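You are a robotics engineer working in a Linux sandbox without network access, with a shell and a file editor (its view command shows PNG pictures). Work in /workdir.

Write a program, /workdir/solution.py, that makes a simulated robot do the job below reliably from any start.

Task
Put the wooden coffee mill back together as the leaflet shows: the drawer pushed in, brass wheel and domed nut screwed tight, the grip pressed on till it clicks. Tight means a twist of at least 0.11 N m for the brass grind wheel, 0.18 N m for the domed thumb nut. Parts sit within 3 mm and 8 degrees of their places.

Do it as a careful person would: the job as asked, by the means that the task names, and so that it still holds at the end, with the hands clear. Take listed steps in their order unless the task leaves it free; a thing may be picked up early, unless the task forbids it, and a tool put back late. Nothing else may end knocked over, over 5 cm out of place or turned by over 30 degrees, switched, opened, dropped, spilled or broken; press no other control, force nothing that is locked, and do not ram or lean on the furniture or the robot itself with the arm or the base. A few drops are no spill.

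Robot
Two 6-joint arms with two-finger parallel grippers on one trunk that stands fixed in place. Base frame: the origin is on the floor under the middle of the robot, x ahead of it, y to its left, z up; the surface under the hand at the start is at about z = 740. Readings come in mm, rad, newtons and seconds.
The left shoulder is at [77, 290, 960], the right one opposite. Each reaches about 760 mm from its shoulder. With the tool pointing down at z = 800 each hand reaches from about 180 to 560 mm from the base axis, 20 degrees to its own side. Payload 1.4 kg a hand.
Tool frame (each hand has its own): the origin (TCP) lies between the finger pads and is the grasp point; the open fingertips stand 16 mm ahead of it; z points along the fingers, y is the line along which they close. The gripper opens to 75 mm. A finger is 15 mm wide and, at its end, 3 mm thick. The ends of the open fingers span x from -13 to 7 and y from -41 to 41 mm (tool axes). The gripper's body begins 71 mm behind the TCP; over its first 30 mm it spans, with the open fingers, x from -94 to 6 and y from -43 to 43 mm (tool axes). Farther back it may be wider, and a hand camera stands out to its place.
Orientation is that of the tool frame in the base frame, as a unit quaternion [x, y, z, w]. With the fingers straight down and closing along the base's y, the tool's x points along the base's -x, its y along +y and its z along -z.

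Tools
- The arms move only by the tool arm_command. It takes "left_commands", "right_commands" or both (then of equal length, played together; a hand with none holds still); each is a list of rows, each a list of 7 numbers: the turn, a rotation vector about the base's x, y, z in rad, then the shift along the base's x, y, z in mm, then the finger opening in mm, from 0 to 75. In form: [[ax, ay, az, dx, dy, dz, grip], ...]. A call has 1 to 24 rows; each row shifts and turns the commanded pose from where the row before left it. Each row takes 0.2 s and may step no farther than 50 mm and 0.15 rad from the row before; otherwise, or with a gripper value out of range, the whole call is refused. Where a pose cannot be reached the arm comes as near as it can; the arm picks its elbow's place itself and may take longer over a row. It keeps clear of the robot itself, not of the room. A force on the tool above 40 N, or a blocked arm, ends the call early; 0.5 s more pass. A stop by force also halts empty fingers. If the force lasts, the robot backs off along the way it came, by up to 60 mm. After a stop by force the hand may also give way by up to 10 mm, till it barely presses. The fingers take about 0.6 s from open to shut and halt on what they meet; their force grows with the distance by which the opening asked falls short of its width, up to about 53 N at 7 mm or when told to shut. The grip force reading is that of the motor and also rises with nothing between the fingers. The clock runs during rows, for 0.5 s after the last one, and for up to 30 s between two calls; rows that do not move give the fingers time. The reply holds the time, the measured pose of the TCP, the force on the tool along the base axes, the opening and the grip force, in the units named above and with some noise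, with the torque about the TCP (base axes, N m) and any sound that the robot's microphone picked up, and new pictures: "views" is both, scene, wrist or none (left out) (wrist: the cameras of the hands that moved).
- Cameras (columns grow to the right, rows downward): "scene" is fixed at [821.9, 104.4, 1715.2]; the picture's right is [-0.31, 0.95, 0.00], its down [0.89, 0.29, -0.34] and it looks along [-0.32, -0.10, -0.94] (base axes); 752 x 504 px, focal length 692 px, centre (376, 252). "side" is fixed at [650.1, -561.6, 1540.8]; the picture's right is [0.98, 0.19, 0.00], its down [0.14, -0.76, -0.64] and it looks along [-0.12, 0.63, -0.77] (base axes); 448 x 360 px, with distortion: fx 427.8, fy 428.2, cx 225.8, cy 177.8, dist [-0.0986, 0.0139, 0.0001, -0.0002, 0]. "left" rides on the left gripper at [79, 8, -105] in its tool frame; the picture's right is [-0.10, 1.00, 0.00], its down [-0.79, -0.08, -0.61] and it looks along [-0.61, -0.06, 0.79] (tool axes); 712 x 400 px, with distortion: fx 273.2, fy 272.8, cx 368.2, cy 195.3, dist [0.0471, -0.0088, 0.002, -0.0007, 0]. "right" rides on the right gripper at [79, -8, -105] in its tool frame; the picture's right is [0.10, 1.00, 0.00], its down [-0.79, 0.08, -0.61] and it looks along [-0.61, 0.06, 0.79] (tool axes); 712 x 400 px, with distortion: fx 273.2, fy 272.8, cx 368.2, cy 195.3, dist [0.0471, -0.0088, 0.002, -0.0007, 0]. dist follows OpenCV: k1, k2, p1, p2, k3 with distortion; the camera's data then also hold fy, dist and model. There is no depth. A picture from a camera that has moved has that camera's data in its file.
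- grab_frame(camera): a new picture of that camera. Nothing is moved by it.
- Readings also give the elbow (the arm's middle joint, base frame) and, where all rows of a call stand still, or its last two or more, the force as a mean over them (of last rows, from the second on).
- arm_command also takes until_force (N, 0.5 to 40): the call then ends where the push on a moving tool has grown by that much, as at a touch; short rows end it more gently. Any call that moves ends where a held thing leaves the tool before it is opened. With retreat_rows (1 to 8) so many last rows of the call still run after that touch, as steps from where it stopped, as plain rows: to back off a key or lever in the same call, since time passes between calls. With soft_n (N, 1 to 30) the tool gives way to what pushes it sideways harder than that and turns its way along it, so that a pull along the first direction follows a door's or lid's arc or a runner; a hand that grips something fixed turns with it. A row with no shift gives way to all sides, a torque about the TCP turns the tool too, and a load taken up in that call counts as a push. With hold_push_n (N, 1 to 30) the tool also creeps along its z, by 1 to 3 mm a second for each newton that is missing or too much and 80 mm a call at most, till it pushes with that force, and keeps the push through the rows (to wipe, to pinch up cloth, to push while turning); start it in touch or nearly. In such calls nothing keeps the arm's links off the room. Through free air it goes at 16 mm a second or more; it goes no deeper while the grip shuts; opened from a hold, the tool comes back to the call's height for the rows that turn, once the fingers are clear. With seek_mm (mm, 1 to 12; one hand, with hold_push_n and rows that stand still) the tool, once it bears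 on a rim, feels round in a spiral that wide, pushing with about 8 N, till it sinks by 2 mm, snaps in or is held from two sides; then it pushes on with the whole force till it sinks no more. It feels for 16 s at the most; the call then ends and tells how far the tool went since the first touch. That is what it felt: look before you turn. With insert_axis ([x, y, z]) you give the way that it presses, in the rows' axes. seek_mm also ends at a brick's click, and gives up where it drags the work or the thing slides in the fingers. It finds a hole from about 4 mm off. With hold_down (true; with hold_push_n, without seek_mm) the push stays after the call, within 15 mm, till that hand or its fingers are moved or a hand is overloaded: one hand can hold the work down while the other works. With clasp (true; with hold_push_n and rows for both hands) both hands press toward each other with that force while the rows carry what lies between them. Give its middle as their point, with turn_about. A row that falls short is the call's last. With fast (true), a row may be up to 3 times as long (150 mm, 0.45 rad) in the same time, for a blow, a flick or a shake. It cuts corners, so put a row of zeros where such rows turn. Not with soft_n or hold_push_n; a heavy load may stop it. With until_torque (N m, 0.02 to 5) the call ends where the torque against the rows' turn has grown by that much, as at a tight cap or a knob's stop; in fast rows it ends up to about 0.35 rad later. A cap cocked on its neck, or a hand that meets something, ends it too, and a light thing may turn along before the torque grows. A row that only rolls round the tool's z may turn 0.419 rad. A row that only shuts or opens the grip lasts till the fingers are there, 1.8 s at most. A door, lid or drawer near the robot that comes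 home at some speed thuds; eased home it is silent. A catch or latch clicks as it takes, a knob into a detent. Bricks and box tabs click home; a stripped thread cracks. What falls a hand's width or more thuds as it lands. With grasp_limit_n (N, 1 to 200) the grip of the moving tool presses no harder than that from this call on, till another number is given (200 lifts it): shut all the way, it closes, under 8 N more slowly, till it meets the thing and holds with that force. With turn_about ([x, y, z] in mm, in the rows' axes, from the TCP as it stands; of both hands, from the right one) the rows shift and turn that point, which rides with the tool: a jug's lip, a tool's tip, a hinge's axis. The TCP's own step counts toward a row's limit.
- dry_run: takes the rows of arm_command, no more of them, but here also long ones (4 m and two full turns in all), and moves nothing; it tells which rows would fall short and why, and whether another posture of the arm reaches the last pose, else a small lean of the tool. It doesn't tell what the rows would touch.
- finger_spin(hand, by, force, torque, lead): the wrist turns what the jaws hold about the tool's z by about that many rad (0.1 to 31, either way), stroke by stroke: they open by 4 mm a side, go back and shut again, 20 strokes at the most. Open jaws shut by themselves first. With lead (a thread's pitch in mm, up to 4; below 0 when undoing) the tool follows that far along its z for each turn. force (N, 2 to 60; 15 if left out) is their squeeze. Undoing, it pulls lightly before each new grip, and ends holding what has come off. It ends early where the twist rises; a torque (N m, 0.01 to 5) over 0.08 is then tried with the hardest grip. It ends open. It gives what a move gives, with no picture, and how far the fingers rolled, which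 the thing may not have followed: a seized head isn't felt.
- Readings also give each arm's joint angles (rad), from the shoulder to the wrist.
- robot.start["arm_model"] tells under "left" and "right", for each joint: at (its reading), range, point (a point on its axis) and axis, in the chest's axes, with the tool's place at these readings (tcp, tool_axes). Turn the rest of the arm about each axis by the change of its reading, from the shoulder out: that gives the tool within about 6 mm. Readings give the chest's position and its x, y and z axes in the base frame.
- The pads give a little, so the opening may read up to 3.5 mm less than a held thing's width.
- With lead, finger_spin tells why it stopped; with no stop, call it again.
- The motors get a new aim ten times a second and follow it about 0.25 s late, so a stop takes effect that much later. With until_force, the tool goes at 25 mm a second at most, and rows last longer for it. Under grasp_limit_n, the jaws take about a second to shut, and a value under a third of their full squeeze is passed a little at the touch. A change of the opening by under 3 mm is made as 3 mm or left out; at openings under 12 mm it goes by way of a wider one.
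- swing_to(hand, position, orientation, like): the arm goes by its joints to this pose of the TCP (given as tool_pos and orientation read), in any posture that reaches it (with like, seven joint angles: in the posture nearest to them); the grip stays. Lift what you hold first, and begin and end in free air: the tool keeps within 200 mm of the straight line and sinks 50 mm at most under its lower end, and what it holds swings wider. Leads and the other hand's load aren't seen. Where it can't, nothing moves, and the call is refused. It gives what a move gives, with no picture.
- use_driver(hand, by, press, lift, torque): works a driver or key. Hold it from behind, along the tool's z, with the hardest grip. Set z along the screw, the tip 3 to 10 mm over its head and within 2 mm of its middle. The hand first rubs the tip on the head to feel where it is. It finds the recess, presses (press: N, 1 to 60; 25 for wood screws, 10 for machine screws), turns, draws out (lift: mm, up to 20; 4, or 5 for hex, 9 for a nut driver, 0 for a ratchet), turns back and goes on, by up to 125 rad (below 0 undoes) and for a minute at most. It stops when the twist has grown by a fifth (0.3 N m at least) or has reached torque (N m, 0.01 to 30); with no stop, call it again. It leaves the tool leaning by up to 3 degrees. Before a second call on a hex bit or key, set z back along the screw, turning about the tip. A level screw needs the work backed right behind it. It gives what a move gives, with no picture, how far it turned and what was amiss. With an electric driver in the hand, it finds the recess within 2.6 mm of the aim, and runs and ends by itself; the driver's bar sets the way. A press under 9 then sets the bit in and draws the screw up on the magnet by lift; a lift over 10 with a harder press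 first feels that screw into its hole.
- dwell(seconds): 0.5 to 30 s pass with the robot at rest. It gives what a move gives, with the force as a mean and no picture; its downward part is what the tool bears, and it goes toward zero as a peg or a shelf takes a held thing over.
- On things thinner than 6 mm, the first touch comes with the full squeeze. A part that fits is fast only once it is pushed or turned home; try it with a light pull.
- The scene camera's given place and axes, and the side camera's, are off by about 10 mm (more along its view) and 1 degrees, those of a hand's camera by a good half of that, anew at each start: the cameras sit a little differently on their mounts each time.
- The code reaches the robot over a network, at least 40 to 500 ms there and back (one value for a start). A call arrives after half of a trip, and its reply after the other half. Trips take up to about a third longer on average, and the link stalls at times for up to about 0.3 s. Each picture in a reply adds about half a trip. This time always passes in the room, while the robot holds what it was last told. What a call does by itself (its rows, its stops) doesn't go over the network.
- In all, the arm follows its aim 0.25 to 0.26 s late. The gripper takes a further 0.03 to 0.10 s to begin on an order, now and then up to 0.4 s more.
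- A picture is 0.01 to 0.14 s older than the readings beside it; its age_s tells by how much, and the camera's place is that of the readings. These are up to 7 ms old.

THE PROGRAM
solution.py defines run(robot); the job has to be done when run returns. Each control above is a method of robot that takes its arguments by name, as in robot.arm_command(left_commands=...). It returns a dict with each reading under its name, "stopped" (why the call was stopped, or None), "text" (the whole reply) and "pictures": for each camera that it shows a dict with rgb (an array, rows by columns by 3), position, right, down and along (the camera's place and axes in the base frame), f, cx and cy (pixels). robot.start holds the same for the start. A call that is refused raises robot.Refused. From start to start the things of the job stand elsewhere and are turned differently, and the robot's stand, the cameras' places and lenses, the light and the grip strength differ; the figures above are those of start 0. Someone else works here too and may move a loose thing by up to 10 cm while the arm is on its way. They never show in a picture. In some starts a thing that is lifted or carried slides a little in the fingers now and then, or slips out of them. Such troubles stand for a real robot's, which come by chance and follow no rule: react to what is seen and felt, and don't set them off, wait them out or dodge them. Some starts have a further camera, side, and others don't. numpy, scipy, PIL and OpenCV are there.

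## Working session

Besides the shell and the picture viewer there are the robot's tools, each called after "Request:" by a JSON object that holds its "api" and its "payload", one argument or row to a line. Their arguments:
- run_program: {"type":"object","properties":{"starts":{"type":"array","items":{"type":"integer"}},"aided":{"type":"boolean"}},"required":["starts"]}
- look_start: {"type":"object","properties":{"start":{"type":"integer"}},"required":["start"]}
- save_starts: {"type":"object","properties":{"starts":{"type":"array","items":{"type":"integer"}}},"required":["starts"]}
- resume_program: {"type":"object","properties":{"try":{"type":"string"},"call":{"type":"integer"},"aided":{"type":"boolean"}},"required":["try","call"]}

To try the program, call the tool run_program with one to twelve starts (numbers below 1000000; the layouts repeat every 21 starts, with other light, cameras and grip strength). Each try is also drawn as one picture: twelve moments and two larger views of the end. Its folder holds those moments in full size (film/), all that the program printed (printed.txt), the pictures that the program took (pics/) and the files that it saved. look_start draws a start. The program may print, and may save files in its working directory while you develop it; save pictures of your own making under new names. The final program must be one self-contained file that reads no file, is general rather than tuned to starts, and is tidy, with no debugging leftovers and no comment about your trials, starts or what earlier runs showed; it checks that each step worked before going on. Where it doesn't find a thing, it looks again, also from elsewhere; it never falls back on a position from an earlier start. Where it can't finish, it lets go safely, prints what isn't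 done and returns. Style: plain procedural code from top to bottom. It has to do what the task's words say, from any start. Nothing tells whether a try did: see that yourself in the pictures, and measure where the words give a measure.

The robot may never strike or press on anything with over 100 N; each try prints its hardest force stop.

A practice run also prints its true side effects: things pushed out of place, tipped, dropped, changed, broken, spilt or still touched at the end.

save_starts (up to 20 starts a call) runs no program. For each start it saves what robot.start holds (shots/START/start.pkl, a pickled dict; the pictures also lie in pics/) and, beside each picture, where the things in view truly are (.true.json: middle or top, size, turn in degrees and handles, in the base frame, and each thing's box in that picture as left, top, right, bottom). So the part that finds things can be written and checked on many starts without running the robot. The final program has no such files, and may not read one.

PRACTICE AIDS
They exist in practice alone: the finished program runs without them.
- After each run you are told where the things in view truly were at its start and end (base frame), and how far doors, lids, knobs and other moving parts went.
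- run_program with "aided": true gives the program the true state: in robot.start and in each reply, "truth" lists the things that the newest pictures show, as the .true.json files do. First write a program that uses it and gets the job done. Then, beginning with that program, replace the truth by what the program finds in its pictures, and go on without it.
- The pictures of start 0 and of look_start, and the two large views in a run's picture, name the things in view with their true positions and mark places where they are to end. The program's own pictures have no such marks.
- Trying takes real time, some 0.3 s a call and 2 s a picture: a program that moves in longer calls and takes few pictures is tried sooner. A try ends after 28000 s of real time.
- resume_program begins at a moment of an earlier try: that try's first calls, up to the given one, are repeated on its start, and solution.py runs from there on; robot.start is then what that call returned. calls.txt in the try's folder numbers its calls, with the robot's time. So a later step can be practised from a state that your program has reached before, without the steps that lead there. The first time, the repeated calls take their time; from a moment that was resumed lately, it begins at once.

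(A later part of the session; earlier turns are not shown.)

```bash
cd /workdir/dev; wc -l p/*.py; cat mk.sh; ls /workdir/runs | tail -30
```

```text
    44 p/0_head.py
   156 p/1_kin.py
   166 p/2_mesh.py
   238 p/3_vision.py
   126 p/4_calib.py
   229 p/5_motion.py
   136 p/6_survey.py
   358 p/7_handle.py
   456 p/8_act.py
   145 p/9_find.py
    95 p/A_job.py
  2149 total
#!/bin/bash
cd /workdir/dev; cat "$@" > ../solution.py; python3 -m py_compile ../solution.py && echo built
042_start12
042_start13
042_start3
042_start6
042_start7
042_start8
043_start3
044_start3
045_start8
046_start8
047_start1
047_start11
047_start12
047_start15
047_start2
047_start3
047_start4
047_start5
047_start7
047_start9
048_start3
049_start11
049_start14
049_start16
049_start17
049_start18
049_start19
049_start2
049_start4
049_start7
```

```bash
cd /workdir/dev; cat p/0_head.py p/1_kin.py
```

```text
"""Puts the wooden coffee mill together with two arms."""
import cv2
import numpy as np
from scipy import linalg, ndimage, sparse
from scipy.sparse.csgraph import connected_components
from scipy.spatial.distance import cdist
from scipy.spatial.transform import Rotation

# Lengths are in mm, angles in rad, forces in N.
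UP = np.array([0.0, 0.0, 1.0])
DEGREE = np.pi / 180
TABLE = 740.0
SIDE = {"left": 1.0, "right": -1.0}
OTHER = {"left": "right", "right": "left"}

ARM_ROOT = np.array([60.0, 300.0, 960.0])
UPPER_ARM, FOREARM, TOOL_AHEAD, TOOL_ASIDE = 264.0, np.hypot(245, 60), 166.3, 44.0
JOINT_LOW = np.array([-1.2, -1.5, 0.48, -1.45, -1.45, -1.98])
JOINT_HIGH = np.array([1.2, 2.0, 3.0, 1.45, 1.45, 1.98])
STIFFNESS = np.array([80.0, 80.0, 80.0, 10.0, 10.0, 10.0])  # N m per rad
ROW_GRAIN = np.repeat([10.0, 1e4], 3)
FRICTION = np.array([0.15, 0.25, 0.3, 0.22, 0.25, 0.22]) * DEGREE

# What an arm's readings leave out: where each kind of error lies in the vector, its usual value and its spread.
OFFSET, SAG, PLAY, MOUNT, BASE = (slice(k, k + 6) for k in range(0, 30, 6))
USUAL_ERRORS = np.r_[np.zeros(6), np.array([0, 0.045, 0.035, 0.32, 0.37, 0]) * DEGREE,
                     -0.37, -0.04, -0.04, -0.03, -0.12, -0.14, np.zeros(6), 0, 0, 0, 0, -0.9 * DEGREE, 0]
ERROR_SPREAD = np.r_[np.array([1, 1, 1, 4, 2.5, 3]) * DEGREE, np.array([1e-3, 0.012, 0.02, 0.06, 0.1, 1e-3]) * DEGREE,
                     0.1, 0.03, 0.03, 0.03, 0.03, 0.05, 7, 4, 7, np.full(3, 0.4 * DEGREE),
                     12, 4, 6, np.array([0.2, 0.2, 0.01]) * DEGREE]
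EDGE_NOISE = 0.7
POSE_SLACK = np.r_[0.35, 0.6, 0.35, np.full(3, 0.07 * DEGREE)]
SCENE_SLACK = np.r_[15, 15, 25, np.full(3, 1.2 * DEGREE)]

ARM = {}       # per hand: calibration, last command and what it holds
WORLD = {}     # per thing: its pose in the room
MOUNTED = []   # the things that ride on the mill
LINK = {}      # the robot and its newest readings


class Trouble(Exception):
    """A step of the job that could not be done."""


# ---------------------------------------------------------------- poses

def pose_of(turn=np.eye(3), shift=(0, 0, 0)):
    """A 4 x 4 pose, or a stack of them."""
    turn, shift = np.asarray(turn, float), np.asarray(shift, float)
    pose = np.zeros(np.broadcast_shapes(turn.shape[:-2], shift.shape[:-1]) + (4, 4))
    pose[..., :3, :3], pose[..., :3, 3], pose[..., 3, 3] = turn, shift, 1
    return pose


def spin(vector):
    return Rotation.from_rotvec(np.reshape(vector, (-1, 3))).as_matrix().reshape(np.shape(vector) + (3,))


def upright(point, yaw=0.0):
    return pose_of(spin(np.multiply.outer(yaw, UP)), point)


def apply(pose, points):
    return np.asarray(points, float) @ pose[:3, :3].T + pose[:3, 3]


def shifted(pose, shift):
    return pose_of(pose[..., :3, :3], pose[..., :3, 3] + shift)


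def nudged(pose, step):
    """The pose shifted by step[:3] and turned about its own origin by step[3:], both in room axes."""
    return pose_of(spin(step[..., 3:]) @ pose[..., :3, :3], pose[..., :3, 3] + step[..., :3])


def step_between(start, end):
    turn = Rotation.from_matrix(end[..., :3, :3] @ np.swapaxes(start[..., :3, :3], -1, -2))
    return np.concatenate([end[..., :3, 3] - start[..., :3, 3], turn.as_rotvec()], -1)


def swung(pose, point, angle):
    """The pose turned about the vertical through a point."""
    return upright(point, angle) @ shifted(pose, -np.asarray(point, float))


def yaw_of(pose):
    return np.arctan2(pose[..., 1, 0] - pose[..., 0, 1], pose[..., 0, 0] + pose[..., 1, 1])


def lean_of(pose):
    return np.arccos(np.clip(pose[..., 2, 2], -1, 1))


def wrapped(angle, period=2 * np.pi):
    return (angle + period / 2) % period - period / 2


def level(angle):
    """The horizontal unit vector of a heading."""
    return np.stack([np.cos(angle), np.sin(angle), np.zeros_like(angle)], -1)


def tool_pose(point, heading, pitch):
    """Jaws level, fingers leaning from straight down by the pitch toward the heading."""
    heading, pitch = np.broadcast_arrays(np.asarray(heading, float), np.asarray(pitch, float))
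    sine, cosine = np.sin(pitch)[..., None], np.cos(pitch)[..., None]
    ahead = level(heading)
    return pose_of(np.stack([-cosine * ahead - sine * UP, level(heading + np.pi / 2), sine * ahead - cosine * UP], -1), point)


# ---------------------------------------------------------------- the arms

def chain(hand, joints):
    """Tool pose and link points for joints (azimuth, shoulder, elbow, wrist pitch, wrist swing, roll)."""
    azimuth, shoulder, elbow, wrist, swing, roll = np.moveaxis(np.asarray(joints, float)[..., None], -2, 0)
    out, across = level(azimuth[..., 0]), level(azimuth[..., 0] + np.pi / 2)

    def way(angle):
        return np.sin(angle) * out + np.cos(angle) * UP

    root = ARM_ROOT * [1, SIDE[hand], 1] + 20 * out
    knee = root + UPPER_ARM * way(shoulder)
    bend = knee + 60 * way(shoulder + elbow - np.pi / 2)
    cuff = bend + 245 * way(shoulder + elbow)
    palm = cuff + 74 * way(shoulder + elbow + wrist)
    under = way(shoulder + elbow + wrist + np.pi / 2)
    z = np.cos(swing) * way(shoulder + elbow + wrist) + np.sin(swing) * across
    x = np.cos(roll) * under + np.sin(roll) * np.cross(z, under)
    tool = pose_of(np.stack([x, np.cross(z, x), z], -1), palm + TOOL_AHEAD * z + TOOL_ASIDE * x)
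    return tool, (root, knee, bend, cuff, palm, under)


def unchain(hand, tool):
    """The joints that give a tool pose; out of reach, the elbow comes out straight."""
    x, z = tool[..., :3, 0], tool[..., :3, 2]
    palm = tool[..., :3, 3] - TOOL_AHEAD * z - TOOL_ASIDE * x - ARM_ROOT * [1, SIDE[hand], 1]
    azimuth = np.arctan2(palm[..., 1], palm[..., 0])
    out = level(azimuth)
    swing = np.arcsin(np.clip((z * level(azimuth + np.pi / 2)).sum(-1), -1, 1))
    pitch = np.arctan2((z * out).sum(-1), -z[..., 2])
    reach, rise = (palm * out).sum(-1) - 20 - 74 * np.sin(pitch), palm[..., 2] + 74 * np.cos(pitch)
    fold = np.arccos(np.clip((reach ** 2 + rise ** 2 - UPPER_ARM ** 2 - FOREARM ** 2) / (2 * UPPER_ARM * FOREARM), -1, 1))
    shoulder = np.arctan2(reach, rise) - np.arctan2(FOREARM * np.sin(fold), UPPER_ARM + FOREARM * np.cos(fold))
    elbow = fold + np.arctan2(60, 245)
    under = -np.cos(pitch)[..., None] * out - np.sin(pitch)[..., None] * UP
    roll = np.arctan2((x * np.cross(z, under)).sum(-1), (x * under).sum(-1))
    return np.stack([azimuth, shoulder, elbow, np.pi - pitch - shoulder - elbow, swing, roll], -1)


def gravity_load(hand, joints):
    """The torque of the arm's own weight on each joint, in N m."""
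    tool, (root, knee, bend, cuff, palm, _) = chain(hand, joints[..., None, :] + 1e-4 * np.eye(7, 6))
    energy = 9.81e-3 * (0.735 * (root + knee) + 0.49 * (bend + cuff) + 0.235 * (cuff + palm)
                        + 1.1 * palm + 73.5 * tool[..., :3, 2])[..., 2]
    return (energy[..., 6:] - energy[..., :6]) / 1e-4


def joint_error(errors, load, lag):
    """How far the links stand from the motors' readings: offset, sag under their weight, and play."""
    return errors[..., OFFSET] + errors[..., SAG] * load + errors[..., PLAY] * np.clip(lag, -0.008, 0.008)


def base_of(hand, errors):
    root = ARM_ROOT * [1, SIDE[hand], 1]
    return nudged(upright(root), errors[..., BASE]) @ upright(-root)


def mount_of(hand, errors):
    return nudged(ARM[hand]["mount"], errors[..., MOUNT])


def true_tool(hand, joints, lag):
    """Where the fingers truly are when the motors read these joints and trail their aim by lag."""
    arm = ARM[hand]
    return arm["base"] @ chain(hand, joints + joint_error(arm["errors"], gravity_load(hand, joints), lag))[0] @ arm["fingers"]


def link_joints(hand, tool):
    """The angles of the links that put the fingers at a true pose."""
    return unchain(hand, np.linalg.inv(ARM[hand]["base"]) @ tool @ np.linalg.inv(ARM[hand]["fingers"]))


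def motor_joints(hand, links):
    return links - joint_error(ARM[hand]["errors"], gravity_load(hand, links), 0.0)


def range_left(hand, links):
    """How far the joints are from the ends of their range; a stretched arm is unsteady and bends its wrist less far."""
    motors = motor_joints(hand, links)
    return np.min([(motors - JOINT_LOW).min(-1), (JOINT_HIGH - motors).min(-1), 0.4 * (motors[..., 2] - 0.6),
                   1.05 + 0.42 * motors[..., 2] - motors[..., 3]], axis=0)


def jacobian(hand, joints):
    """For each joint, the tool's shift (m) and turn per rad."""
    tools = chain(hand, joints[..., None, :] + 1e-5 * np.eye(7, 6))[0]
    return step_between(tools[..., 6:, :, :].repeat(6, -3).reshape(-1, 4, 4), tools[..., :6, :, :].reshape(-1, 4, 4)).reshape(
        joints.shape + (6,)) * np.repeat([1e2, 1e5], 3)
```

```bash
cd /workdir/dev; cat p/7_handle.py
```

```text
# ---------------------------------------------------------------- choosing grasps

CORNER = np.array([5.0, 0.0, 15.0])  # the lowest point of leaning fingers, in the tool's axes
# Per thing: where that corner takes it, and its width there. The mill is taken by its collar, the drawer by front and knob.
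GRASP = {MILL: 86.5 * UP, DRAWER: np.array([2, -14.6, 17.5]), CONE: 15.5 * UP, BURR: 8 * UP, SLEEVE: 7 * UP, HOPPER: 41 * UP,
         WHEEL: 3 * UP, LOCK: 2 * UP, CRANK: 8.5 * UP, NUT: 3 * UP, GRIP: 19 * UP}
WIDTH = {MILL: 57, DRAWER: 29, CONE: 18, BURR: 44, SLEEVE: 16, HOPPER: 20, WHEEL: 31, LOCK: 24, CRANK: 22, NUT: 26, GRIP: 29}
RIM, RIM_WIDTH, STEEPEST = np.array([-13, -3.65, 28]), 7.3, 56 * DEGREE  # fingers that lean farther take the drawer by its front's rim
# Per part: where it can be pinched however it lies, how wide it is there, and the turns that set the jaws' line there.
ACROSS, ENDWISE = np.outer(np.arange(0, 360, 30) * DEGREE, UP), np.outer([90, -90], [DEGREE, 0, 0])
PINCHES = {DRAWER: [((0, 20, 16), 52, ACROSS[3::6]), ((0, -14.6, 20.5), 29, ACROSS[::6]), ((0, 40, 16.3), 33, ENDWISE)],
           HOPPER: [(8 * UP, 52, ACROSS), (45 * UP, 20, ACROSS)], CONE: [(21 * UP, 18, ACROSS), (3 * UP, 30, ACROSS), (13 * UP, 26, ENDWISE)],
           CRANK: [(12.5 * UP, 22, ACROSS), (5 * UP, 22, ACROSS[::6]), (8 * UP, 16, ENDWISE),
                   (THROW + 4 * UP, 18, ACROSS), (THROW / 2 + 4 * UP, 13, ACROSS[::6])],
           **{name: [(height * UP, WIDTH[name], ACROSS), (length / 2 * UP, length, ENDWISE)] for name, height, length in
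              ((BURR, 10, 20), (SLEEVE, 12, 22), (WHEEL, 7, 12), (LOCK, 5, 8), (NUT, 8, 21.5), (GRIP, 26, 37))}}
PAD_POINTS = ((2, 12), (-6, 12), (-2, 8), (-4, 2))  # x and z in the tool's axes
SWEEP = 60.0  # how far a part is pushed that no hand can take
DRAWER_WAY = ((94, 0), (70, 0), (46, 0), (94, 35), (46, 32))  # how far out and how high the held drawer comes
FLUSH = 1.8  # a drawer that stands out by less is home
# Per part: how high its foot stands on the mill when it is just set on, and when it is home.
SET_ON = {CONE: 85.0, BURR: 85.0, SLEEVE: 111.0, HOPPER: 91.0, WHEEL: 151.0, LOCK: 153.4, CRANK: 161.5, NUT: 183.0, GRIP: 173.0}
HOME = {**SET_ON, WHEEL: 141.0, NUT: 177.0, GRIP: 169.0}
CAUGHT = 4.0  # a part that is seen so much too high has caught on an edge
SPINDLE_TOP, PIN_TOP, GRIP_HEIGHT = 190.0, 183.5, 37.2
THREAD_PITCH = {WHEEL: 1.5, NUT: 1.0}
TWIST = {WHEEL: 0.2, NUT: 0.28}  # N m
HEADINGS, PITCHES = np.meshgrid(np.arange(0, 360, 5) * DEGREE, np.arange(25, 62, 3) * DEGREE)
STANDING = np.r_[8, 8, 0.3, 1e-3, 1e-3, 0.1]
NEARBY = np.r_[2.5, 2.5, 1.5, 1e-3, 1e-3, 0.04]
IN_HAND = np.r_[3, 3, 3, np.full(3, 3 * DEGREE)]
REACHES = (6, 5, 4, 3, 2, 1.5, 1.2)
LEAST_SHARE, FAIR_SHARE, GOOD_SHARE = 0.28, 0.45, 0.56  # of an outline, that has to lie on edges
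CRANK_DROOP = pose_of(spin([0, 3.5 * DEGREE, 0]))  # till the nut holds it level
CRANK_LEAD = 4.5 * DEGREE  # the nut drags the crank round by about so much


def note_pose(name, pose):
    """Notes where a thing is; what is mounted goes along with the mill."""
    for rider in MOUNTED * (name == MILL):
        WORLD[rider] = pose @ np.linalg.inv(WORLD[MILL]) @ WORLD[rider]
    WORLD[name] = pose


def forget(name):
    WORLD.pop(name, None)
    if name in MOUNTED:
        MOUNTED.remove(name)


def note_seen(views, name, pose):
    """Notes where pictures from above show a thing; the hopper's spokes alone tell how it is turned."""
    note_pose(name, best_turn(views[:3], SPOKES, pose) if name == HOPPER else pose)


def axle_for(name):
    return PIN if name == GRIP else SPINDLE


def turn_of(name):
    return yaw_of(np.linalg.inv(WORLD[MILL]) @ WORLD[name])


def seat_pose(name, height, turn=0.0):
    """A part's pose at some height over its seat, turned from the way the mill stands."""
    x, y = WORLD.get(axle_for(name), WORLD[MILL] @ upright(THROW))[:2, 3]
    return upright([x, y, WORLD[MILL][2, 3] + height], yaw_of(WORLD[MILL]) + turn)


def drawer_pose(mill, out, lift=0.0):
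    """The drawer's pose when it is drawn out of a mill by so much."""
    return mill @ upright([0, -44.5 - out, 14 + lift])


def height_of(name):
    return WORLD[name][2, 3] - WORLD[MILL][2, 3]


def tip_for(name):
    return PIN_TOP if name == GRIP else SPINDLE_TOP


def heading_of(tool):
    return np.arctan2(-tool[0, 1], tool[1, 1])


def grasp_pose(name, pose, heading, pitch):
    """The tool's pose for taking a part that stands at this pose, with the heading counted from the part's own."""
    point = np.where(np.expand_dims(pitch, -1) > STEEPEST, RIM, GRASP[name]) if name == DRAWER else GRASP[name]
    tool = tool_pose(apply(pose, point), yaw_of(pose) + heading, pitch) @ upright(-CORNER)
    if name in (MILL, DRAWER):
        return tool
    # Steep pads lie mostly ahead of their corner, flat ones behind it; a round part belongs in their middle.
    return shifted(tool, np.expand_dims(-5 / np.tan(2 * pitch), -1) * level(yaw_of(pose) + heading))


def tool_for(hand, pose):
    """The tool's pose that puts the held part at this pose."""
    return pose @ np.linalg.inv(ARM[hand]["load"][1])


def ease_of(hand, name, pose, lifts=(0, 40), but=()):
    """For each pitch and heading, how well the hand holds a thing at this pose and at some heights above it.

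    It is about 140 with room all round, 100 with next to none, and below 0 where it cannot be done.
    """
    suits = {MILL: PITCHES > 46 * DEGREE, DRAWER: HEADINGS == 0, HOPPER: abs(np.sin(HEADINGS)) < 0.55}.get(name, PITCHES > 0)
    tools = grasp_pose(name, pose, HEADINGS[suits], PITCHES[suits])
    balls, solids = hand_balls(hand, WIDTH[name] + 14), solids_but(name, *but)
    room = np.min([room_for(hand, shifted(tools, lift * UP), balls, solids, False) for lift in lifts], axis=0)
    links = link_joints(hand, tools)
    ease = np.full(HEADINGS.shape, -1000.0)
    ease[suits] = (92 + 4 * np.minimum(room, 2) + 3 * np.minimum(room, 6) + np.minimum(room, 20) - 900 * (room < -2.5)
                   + 0.03 * SIDE[hand] * pose[1, 3] - 8 * (links[:, 4] ** 2 + links[:, 5] ** 2) - 60 * (PITCHES[suits] - 0.72) ** 2)
    return ease - 30 * np.sin(HEADINGS) ** 2 * (name == HOPPER)


def choose_grasp(name, placing, turns):
    """The best way to take a thing and put it where each hand has the given ease, turned by one of some steps of heading.

    Returns how good it is, the hand, its pose for taking the thing, and the turn.
    """
    choices = []
    for hand in placing:
        taking = ease_of(hand, name, WORLD[name])
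        ease = np.array([np.minimum(taking, goal) + 0.2 * np.maximum(taking, goal) for goal in
                         (np.roll(placing[hand], -turn, axis=1) for turn in turns)]) / 1.2
        turn, row, column = np.unravel_index(ease.argmax(), ease.shape)
        choices.append((ease.max(), hand, grasp_pose(name, WORLD[name], HEADINGS[row, column], PITCHES[row, column]), HEADINGS[0, turns[turn]]))
    return max(choices, key=lambda choice: choice[0])


def grasp_for_seat(name):
    placing = {hand: ease_of(hand, name, seat_pose(name, SET_ON[name]), (0, tip_for(name) + 22 - SET_ON[name])) for hand in SIDE}
    if name in TWIST:
        placing = {hand: np.min([np.roll(ease, step, axis=1) for step in range(15)], axis=0) for hand, ease in placing.items()}
    return choose_grasp(name, placing, {CRANK: [0], HOPPER: [0, 36]}.get(name, range(72)))


def loose_things():
    return [name for name in WORLD if name not in (MILL, LEAFLET, *MOUNTED)]


def footprint(name):
    """Points along the foot of a thing's outline, in its own axes."""
    points = SHAPES[name]["points"] * [1, 1, 0] + 6 * UP
    return points[np.unique(points // 8 @ [1, 99, 0], return_index=True)[1]]


def free_spot(name, needed):
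    """A place on the table, away from the needed balls, to which a hand can bring a thing: that grasp and the thing's pose there."""
    spots = grid(340, 20) + [540, 0, TABLE]
    spots = spots[abs(spots[:, 0] - 540) < 150]
    turned = upright(np.zeros(3), 20 * DEGREE if name == DRAWER else yaw_of(WORLD[name]))
    needed = needed[needed[:, 2] - needed[:, 3] < TABLE + 65]
    room = np.minimum(distance_to(solids_but(name), spots[:, None] + apply(turned, footprint(name))).min(1),
                      (distance_to(solids_of(name, turned), needed[:, :3] - spots[:, None]) - needed[:, 3]).min(1, initial=99) + 15)
    merit = np.minimum(room, 60) - 0.1 * np.linalg.norm(spots - WORLD[name][:3, 3], axis=1) - 0.1 * abs(spots[:, 0] - 560) - 1000 * (room < 25)
    choices = []
    for k in np.argsort(-merit)[:60:2]:
        pose = shifted(turned, spots[k])
        if merit[k] > -500 and sum(choice[0] > 0 for choice in choices) < 4:
            placing = {hand: ease_of(hand, name, pose) for hand in SIDE}
            worth, hand, tool, turn = choose_grasp(name, placing, range(72) if name in ROUND else [0])
            choices.append((worth + 0.3 * merit[k] + 0.5 * min(placing[hand].max() - 135, 0), hand, tool, pose @ upright(np.zeros(3), turn)))
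    if not choices or max(choice[0] for choice in choices) < 0:
        raise Trouble(f"there is no free place for the {name}")
    return max(choices, key=lambda choice: choice[0])[1:]


def pinches_of(name):
    """All ways to hold a part: tool poses in its own axes, in rows of pitches, each row's width and how awkward each way is."""
    pitches, points = np.arange(5, 360, 10) * DEGREE, SHAPES[name]["points"][::3]
    rows = [(pose_of(spin(turn), middle) @ tool_pose(np.zeros(3), 0, pitches) @ upright([-x, 0, -z]), width, 0.3 * z)
            for middle, width, turns in PINCHES[name] for turn in turns for x, z in PAD_POINTS]
    holds, widths, costs = (np.array(values) for values in zip(*rows))
    costs = np.repeat(costs[:, None], len(pitches), 1)
    for row, width, cost in zip(holds, widths, costs):
        x, y, z = np.moveaxis((points - row[:, None, :3, 3]) @ row[:, :3, :3], -1, 0)
        aside, back = abs(y) - width / 2, 16.5 - z
        cost[((back > 0) & (x < 7.5) & (x > -10 - 0.73 * back) & (aside < 10 + 0.3 * back) & ((aside > 1.2) | (back > 74))).any(1)] = np.inf
    return holds, widths, costs


def costs_at(hand, name, poses, pinches):
    """How awkward each way to hold a part is at some poses that have the same side down: for taking it, and for putting it there."""
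    (holds, widths, costs), solids = pinches, solids_but(name)
    first, putting = poses[0] @ holds, np.full((len(poses),) + costs.shape, np.inf, np.float32)
    lowest = np.zeros(costs.shape)
    for width in np.unique(widths):
        balls, rows = hand_balls(hand, width + 14), widths == width
        lowest[rows] = (first[rows][..., 2, :3] @ balls[:, :3].T + first[rows][..., 2, 3:] - balls[:, 3]).min(-1) - TABLE
        usable = rows[:, None] & np.isfinite(costs) & (lowest > -3) & (first[..., 2, 2] < -0.4)
        tools = poses[:, None] @ holds[usable]
        room = room_for(hand, tools @ upright(-40 * UP), balls, solids, False)
        room[room > -2] = np.minimum(room[room > -2], room_for(hand, tools[room > -2], balls, solids, False))
        putting[:, usable] = np.where(room > -2, costs[usable] + 0.3 * np.maximum(12 - room, 0) ** 2 + 30 * abs(first[usable, 2, 1]), np.inf)
    return np.where(lowest > 1, putting, np.inf), putting


def resting_places(name):
    """For each side of a part but its top: poses with that side down at the freest places of the table."""
    spots = np.r_[grid(320, 40) + [520, 0, TABLE], [apply(WORLD[name], middle_of(name))]] * [1, 1, 0]
    spots = spots[abs(spots[:, 0] - 540) < 110]
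    room = distance_to(solids_but(name), spots + (TABLE + 6) * UP) - np.linalg.norm(SHAPES[name]["points"] - middle_of(name), axis=1).max()
    merit, chosen = np.minimum(room, 60) - 0.05 * np.linalg.norm(spots - WORLD[name][:3, 3], axis=1), []
    for _ in range(10):
        chosen.append(spots[merit.argmax()])
        merit -= 0.5 * np.maximum(90 - np.linalg.norm(spots - chosen[-1], axis=1), 0)
    turned = upright(np.array(chosen)[:, None], np.arange(0, 360, 20) * DEGREE).reshape(-1, 4, 4)
    places = [turned @ resting(name, upright(-middle_of(name)), down) for down in downs_of(name, 4) if down[2] < 0.9]
    points = SHAPES[name]["points"][::7]
    return [poses[[distance_to(solids_but(name), apply(pose, points)).min() > 12 for pose in poses]] for poses in places]


def plan_regrasp(name):
    """The first of one or two moves that stand a part up at a handy place: the hand, its pose, the width and where the part goes.

    The hand turns the part by changing its pitch, and may let it go a little askew, to tip the rest of the way by itself.
    """
    pinches, places, askew = pinches_of(name), resting_places(name), range(-2, 3)
    if not all(len(poses) for poses in places):
        return ()
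    costs = {hand: [costs_at(hand, name, poses, pinches) for poses in places] for hand in SIDE}
    wanted = {DRAWER: 20 * DEGREE, CRANK: yaw_of(WORLD[MILL])}.get(name, yaw_of(places[0]))
    standing = 60 * np.maximum(abs(wrapped(yaw_of(places[0]) - wanted)) - 0.4, 0)
    finishing = {hand: (costs[hand][0][1] + standing[:, None, None]).min(0) for hand in SIDE}
    finishing = {hand: np.min([np.roll(cost, step, 1) + 4 * step ** 2 for step in askew], axis=0) for hand, cost in finishing.items()}
    best = (np.inf,)
    for hand in SIDE:
        taking = costs_at(hand, name, WORLD[name][None], pinches)[0][0]
        for side, poses in enumerate(places):
            onward = 80 + np.min([(costs[other][side][0] + finishing[other]).min((1, 2)) for other in SIDE], axis=0)
            for step in askew:
                total = np.roll(taking, step, 1) + costs[hand][side][1] + (onward if side else np.minimum(onward, standing))[:, None, None]
                place, row, pitch = np.unravel_index(total.argmin(), total.shape)
                if total.min() + 4 * step ** 2 < best[0]:
                    taken = pinches[0][row, (pitch - step) % 36]
                    pose = touching(name, poses[place] @ pinches[0][row, pitch] @ np.linalg.inv(taken))
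                    best = (total.min() + 4 * step ** 2, hand, WORLD[name] @ taken, pinches[1][row], pose)
    return best[1:]


def plan_sweep(name):
    """A way to push a part to a handier place with the edge of the shut fingers: the hand, its first pose and the push."""
    headings, pitches, rolls = np.meshgrid(*(np.arange(*span) * DEGREE for span in ((-120, 121, 6), (0, 76, 3), (-90, 91, 15))))
    tools = tool_pose(np.zeros(3), headings, pitches) @ upright(np.zeros(3), rolls)
    tools = tools[abs(tools[..., 2, 0]) < 0.5] @ upright([-6, 0, -4])
    bearings, balls = np.arctan2(tools[:, 1, 0], tools[:, 0, 0]), hand_balls("left", 0)
    points, middle = apply(WORLD[name], SHAPES[name]["points"][::5]), apply(WORLD[name], middle_of(name)) * [1, 1, 0]
    behind = 7 - ((points - middle) @ level(bearings).T).min(0)
    lowest = (tools[:, 2, :3] @ balls[:, :3].T + tools[:, 2, 3:] - balls[:, 3]).min(1)
    tools = shifted(tools, middle + np.outer(TABLE + 3 - lowest, UP) - behind[:, None] * level(bearings))
    best = (0,)
    for bearing in np.arange(0, 360, 15) * DEGREE:
        push, near = SWEEP * level(bearing), tools[abs(wrapped(bearings - bearing)) < 8 * DEGREE]
        if distance_to(solids_but(name), points + np.linspace(0.3, 1, 4)[:, None, None] * push).min() < 2:
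            continue
        goal = upright(middle + push + TABLE * UP, yaw_of(WORLD[name])) @ upright(-middle_of(name) * [1, 1, 0])
        ease = max(ease_of(hand, name, goal, but=(MILL, SPINDLE) * (name == DRAWER)).max() for hand in SIDE)
        for hand in SIDE:
            room = np.min([room_for(hand, shifted(near, shift), balls, solids_but(*but), False)
                           for shift, but in ((35 * UP, ()), (0, ()), (0.6 * push, [name]), (1.1 * push, [name]))], axis=0)
            merit = max(ease, 40) + 4 * np.minimum(room, 10) + 30 * near[:, 2, 2] - 1000 * (room < 1)
            if merit.max() > best[0]:
                best = (merit.max(), hand, near[merit.argmax()], push)
    return best[1:]


def swept_by_mill(goal):
    """Points that the mill's foot, and the knob of a drawer that is in, pass on the way to a new pose."""
    foot = footprint(MILL)
    foot = np.r_[foot[abs(foot[:, :2]).max(1) > 60], np.array([[-10, -74, 25], [10, -74, 25]])[:2 * (DRAWER in MOUNTED)]]
    return np.concatenate([apply(pose, foot) for pose in between(WORLD[MILL], goal, 7)[2:]])


def knob_push(mill, solids):
    """The best way for the right hand to push the drawer home with the back of a finger: its room and its last pose."""
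    headings, pitches = (values.ravel() for values in np.meshgrid(np.arange(-5, 41, 4) * DEGREE, np.arange(26, 60, 4) * DEGREE))
    tools = tool_pose(apply(drawer_pose(mill, 0), [2, -31.5, 17]), yaw_of(mill) + headings, pitches) @ upright(-CORNER)
    room = np.min([room_for("right", shifted(tools, lift * UP - out * mill[:3, 1]), hand_balls("right", 0), solids, False)
                   for out, lift in ((0, 0), (60, 0), (60, 30))], axis=0)
    best = (np.minimum(room, 12) - 4 * abs(headings)).argmax()
    return room[best], tools[best]


def plan_drawer():
    """A pose of the mill in which the right hand can put the drawer in, the balls of room that this needs, and what lies in them."""
    start, loose = WORLD[MILL], loose_things()
    fixed, pitches = KEEP_OUT + solids_of(LEAFLET, WORLD[LEAFLET]), PITCHES[2:11, 0]
    taking = ease_of("right", DRAWER, WORLD[DRAWER], but=(MILL, SPINDLE))[2:11, 0]
    moves = np.array([[x, y, 0, 0, 0, turn * DEGREE] for x in range(-45, 61, 15) for y in range(-45, 46, 15) for turn in range(0, -76, -8)])
    efforts = 0.15 * np.linalg.norm(moves[:, :2], axis=1) + 15 * abs(moves[:, 5]) + 12 * moves.any(1)
    best = (np.inf, None, None, None)
    for move, effort in zip(moves[efforts.argsort()], np.sort(efforts)):
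        if effort > best[0]:
            break
        mill = nudged(start, move)
        tools = np.array([grasp_pose(DRAWER, drawer_pose(mill, out, lift), 0, pitches) for out, lift in DRAWER_WAY])
        if (range_left("right", link_joints("right", tools)) < 0.06).any(0).all():
            continue
        swept = swept_by_mill(mill)
        if move.any() and distance_to(fixed, swept).min() < 6:
            continue
        solids, balls = fixed + solids_of(MILL, mill) + solids_of(SPINDLE, mill), hand_balls("right", WIDTH[DRAWER] + 12)
        room = room_for("right", tools, balls, solids, False).min(0)
        push_room, push = knob_push(mill, solids)
        if min(room.max(), push_room) < 3:
            continue
        body = np.concatenate([apply(drawer_pose(mill, out), footprint(DRAWER) - 8 * UP) for out in (60, 100)])
        pushing = np.array([shifted(push, -out * mill[:3, 1]) for out in (0, 50)])
        shared = np.r_[np.c_[body, np.full(len(body), 4.0)], np.c_[swept, np.full(len(swept), 2.0)][:len(swept) * move.any()]]
        for k in np.where(room > 3)[0]:
            centres, radii = arm_balls("right", link_joints("right", np.r_[tools[:3, k], pushing]), balls)
            needed = np.r_[shared, np.c_[centres.reshape(-1, 3), np.tile(radii, 5)]]
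            gaps = {name: (distance_to(solids_of(name, WORLD[name]), part[:, :3]) - part[:, 3]).min(initial=99)
                    for name, part in ((name, needed if name != DRAWER else shared[len(body):]) for name in loose)}
            way = [name for name in loose if gaps[name] < 4 or name == DRAWER and taking[k] < 88]
            cost = effort + 60 * len(way) + 2 * max(12 - min(room[k], push_room), 0) + max(12 - min(gaps[name] for name in loose if name not in way), 0)
            if cost < best[0]:
                best = (cost, mill, needed, way)
    if best[1] is None:
        raise Trouble("the mill cannot be turned so that the drawer goes in")
    return best[1:]


def ease_in_turn(name, mill):
    """How well a part can be taken and set on when its turn has come, with the mill at some pose."""
    known = dict(WORLD)
    note_pose(MILL, mill)
    for earlier in PARTS[1:PARTS.index(name)]:
        WORLD[earlier] = seat_pose(earlier, HOME[earlier])
    ease = grasp_for_seat(name)[0]
    WORLD.update(known)
    return ease


def plan_rest(first):
    """A pose of the mill, near its first one, in which even the hardest part is easy to take and to set on."""
    now, away = WORLD[MILL], step_between(first, WORLD[MILL])
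    moves = np.array([[x, y, 0, 0, 0, turn * DEGREE] for x, y, _ in grid(30, 15) if np.hypot(x, y) < 35 for turn in (0, -16, 16)])
    efforts = 4 + 0.1 * np.linalg.norm(moves[:, :2], axis=1) + 8 * abs(moves[:, 5])
    choices = [(0, now)] * bool(np.hypot(*away[:2]) < 40 and abs(away[5]) < 22 * DEGREE)
    choices += [(efforts[k], nudged(first, moves[k])) for k in efforts.argsort()]
    eases, best = dict.fromkeys(PARTS[1:], 0), (-np.inf, now)
    for effort, mill in choices:
        if effort and distance_to(solids_but(MILL, *MOUNTED), swept_by_mill(mill)).min() < 5:
            continue
        merit = 112 - effort
        for name in sorted(eases, key=eases.get):
            if merit > best[0]:
                eases[name] = ease_in_turn(name, mill)
                merit = min(merit, eases[name] - effort)
        if merit > best[0]:
            best = (merit, mill)
    return best[1]
```

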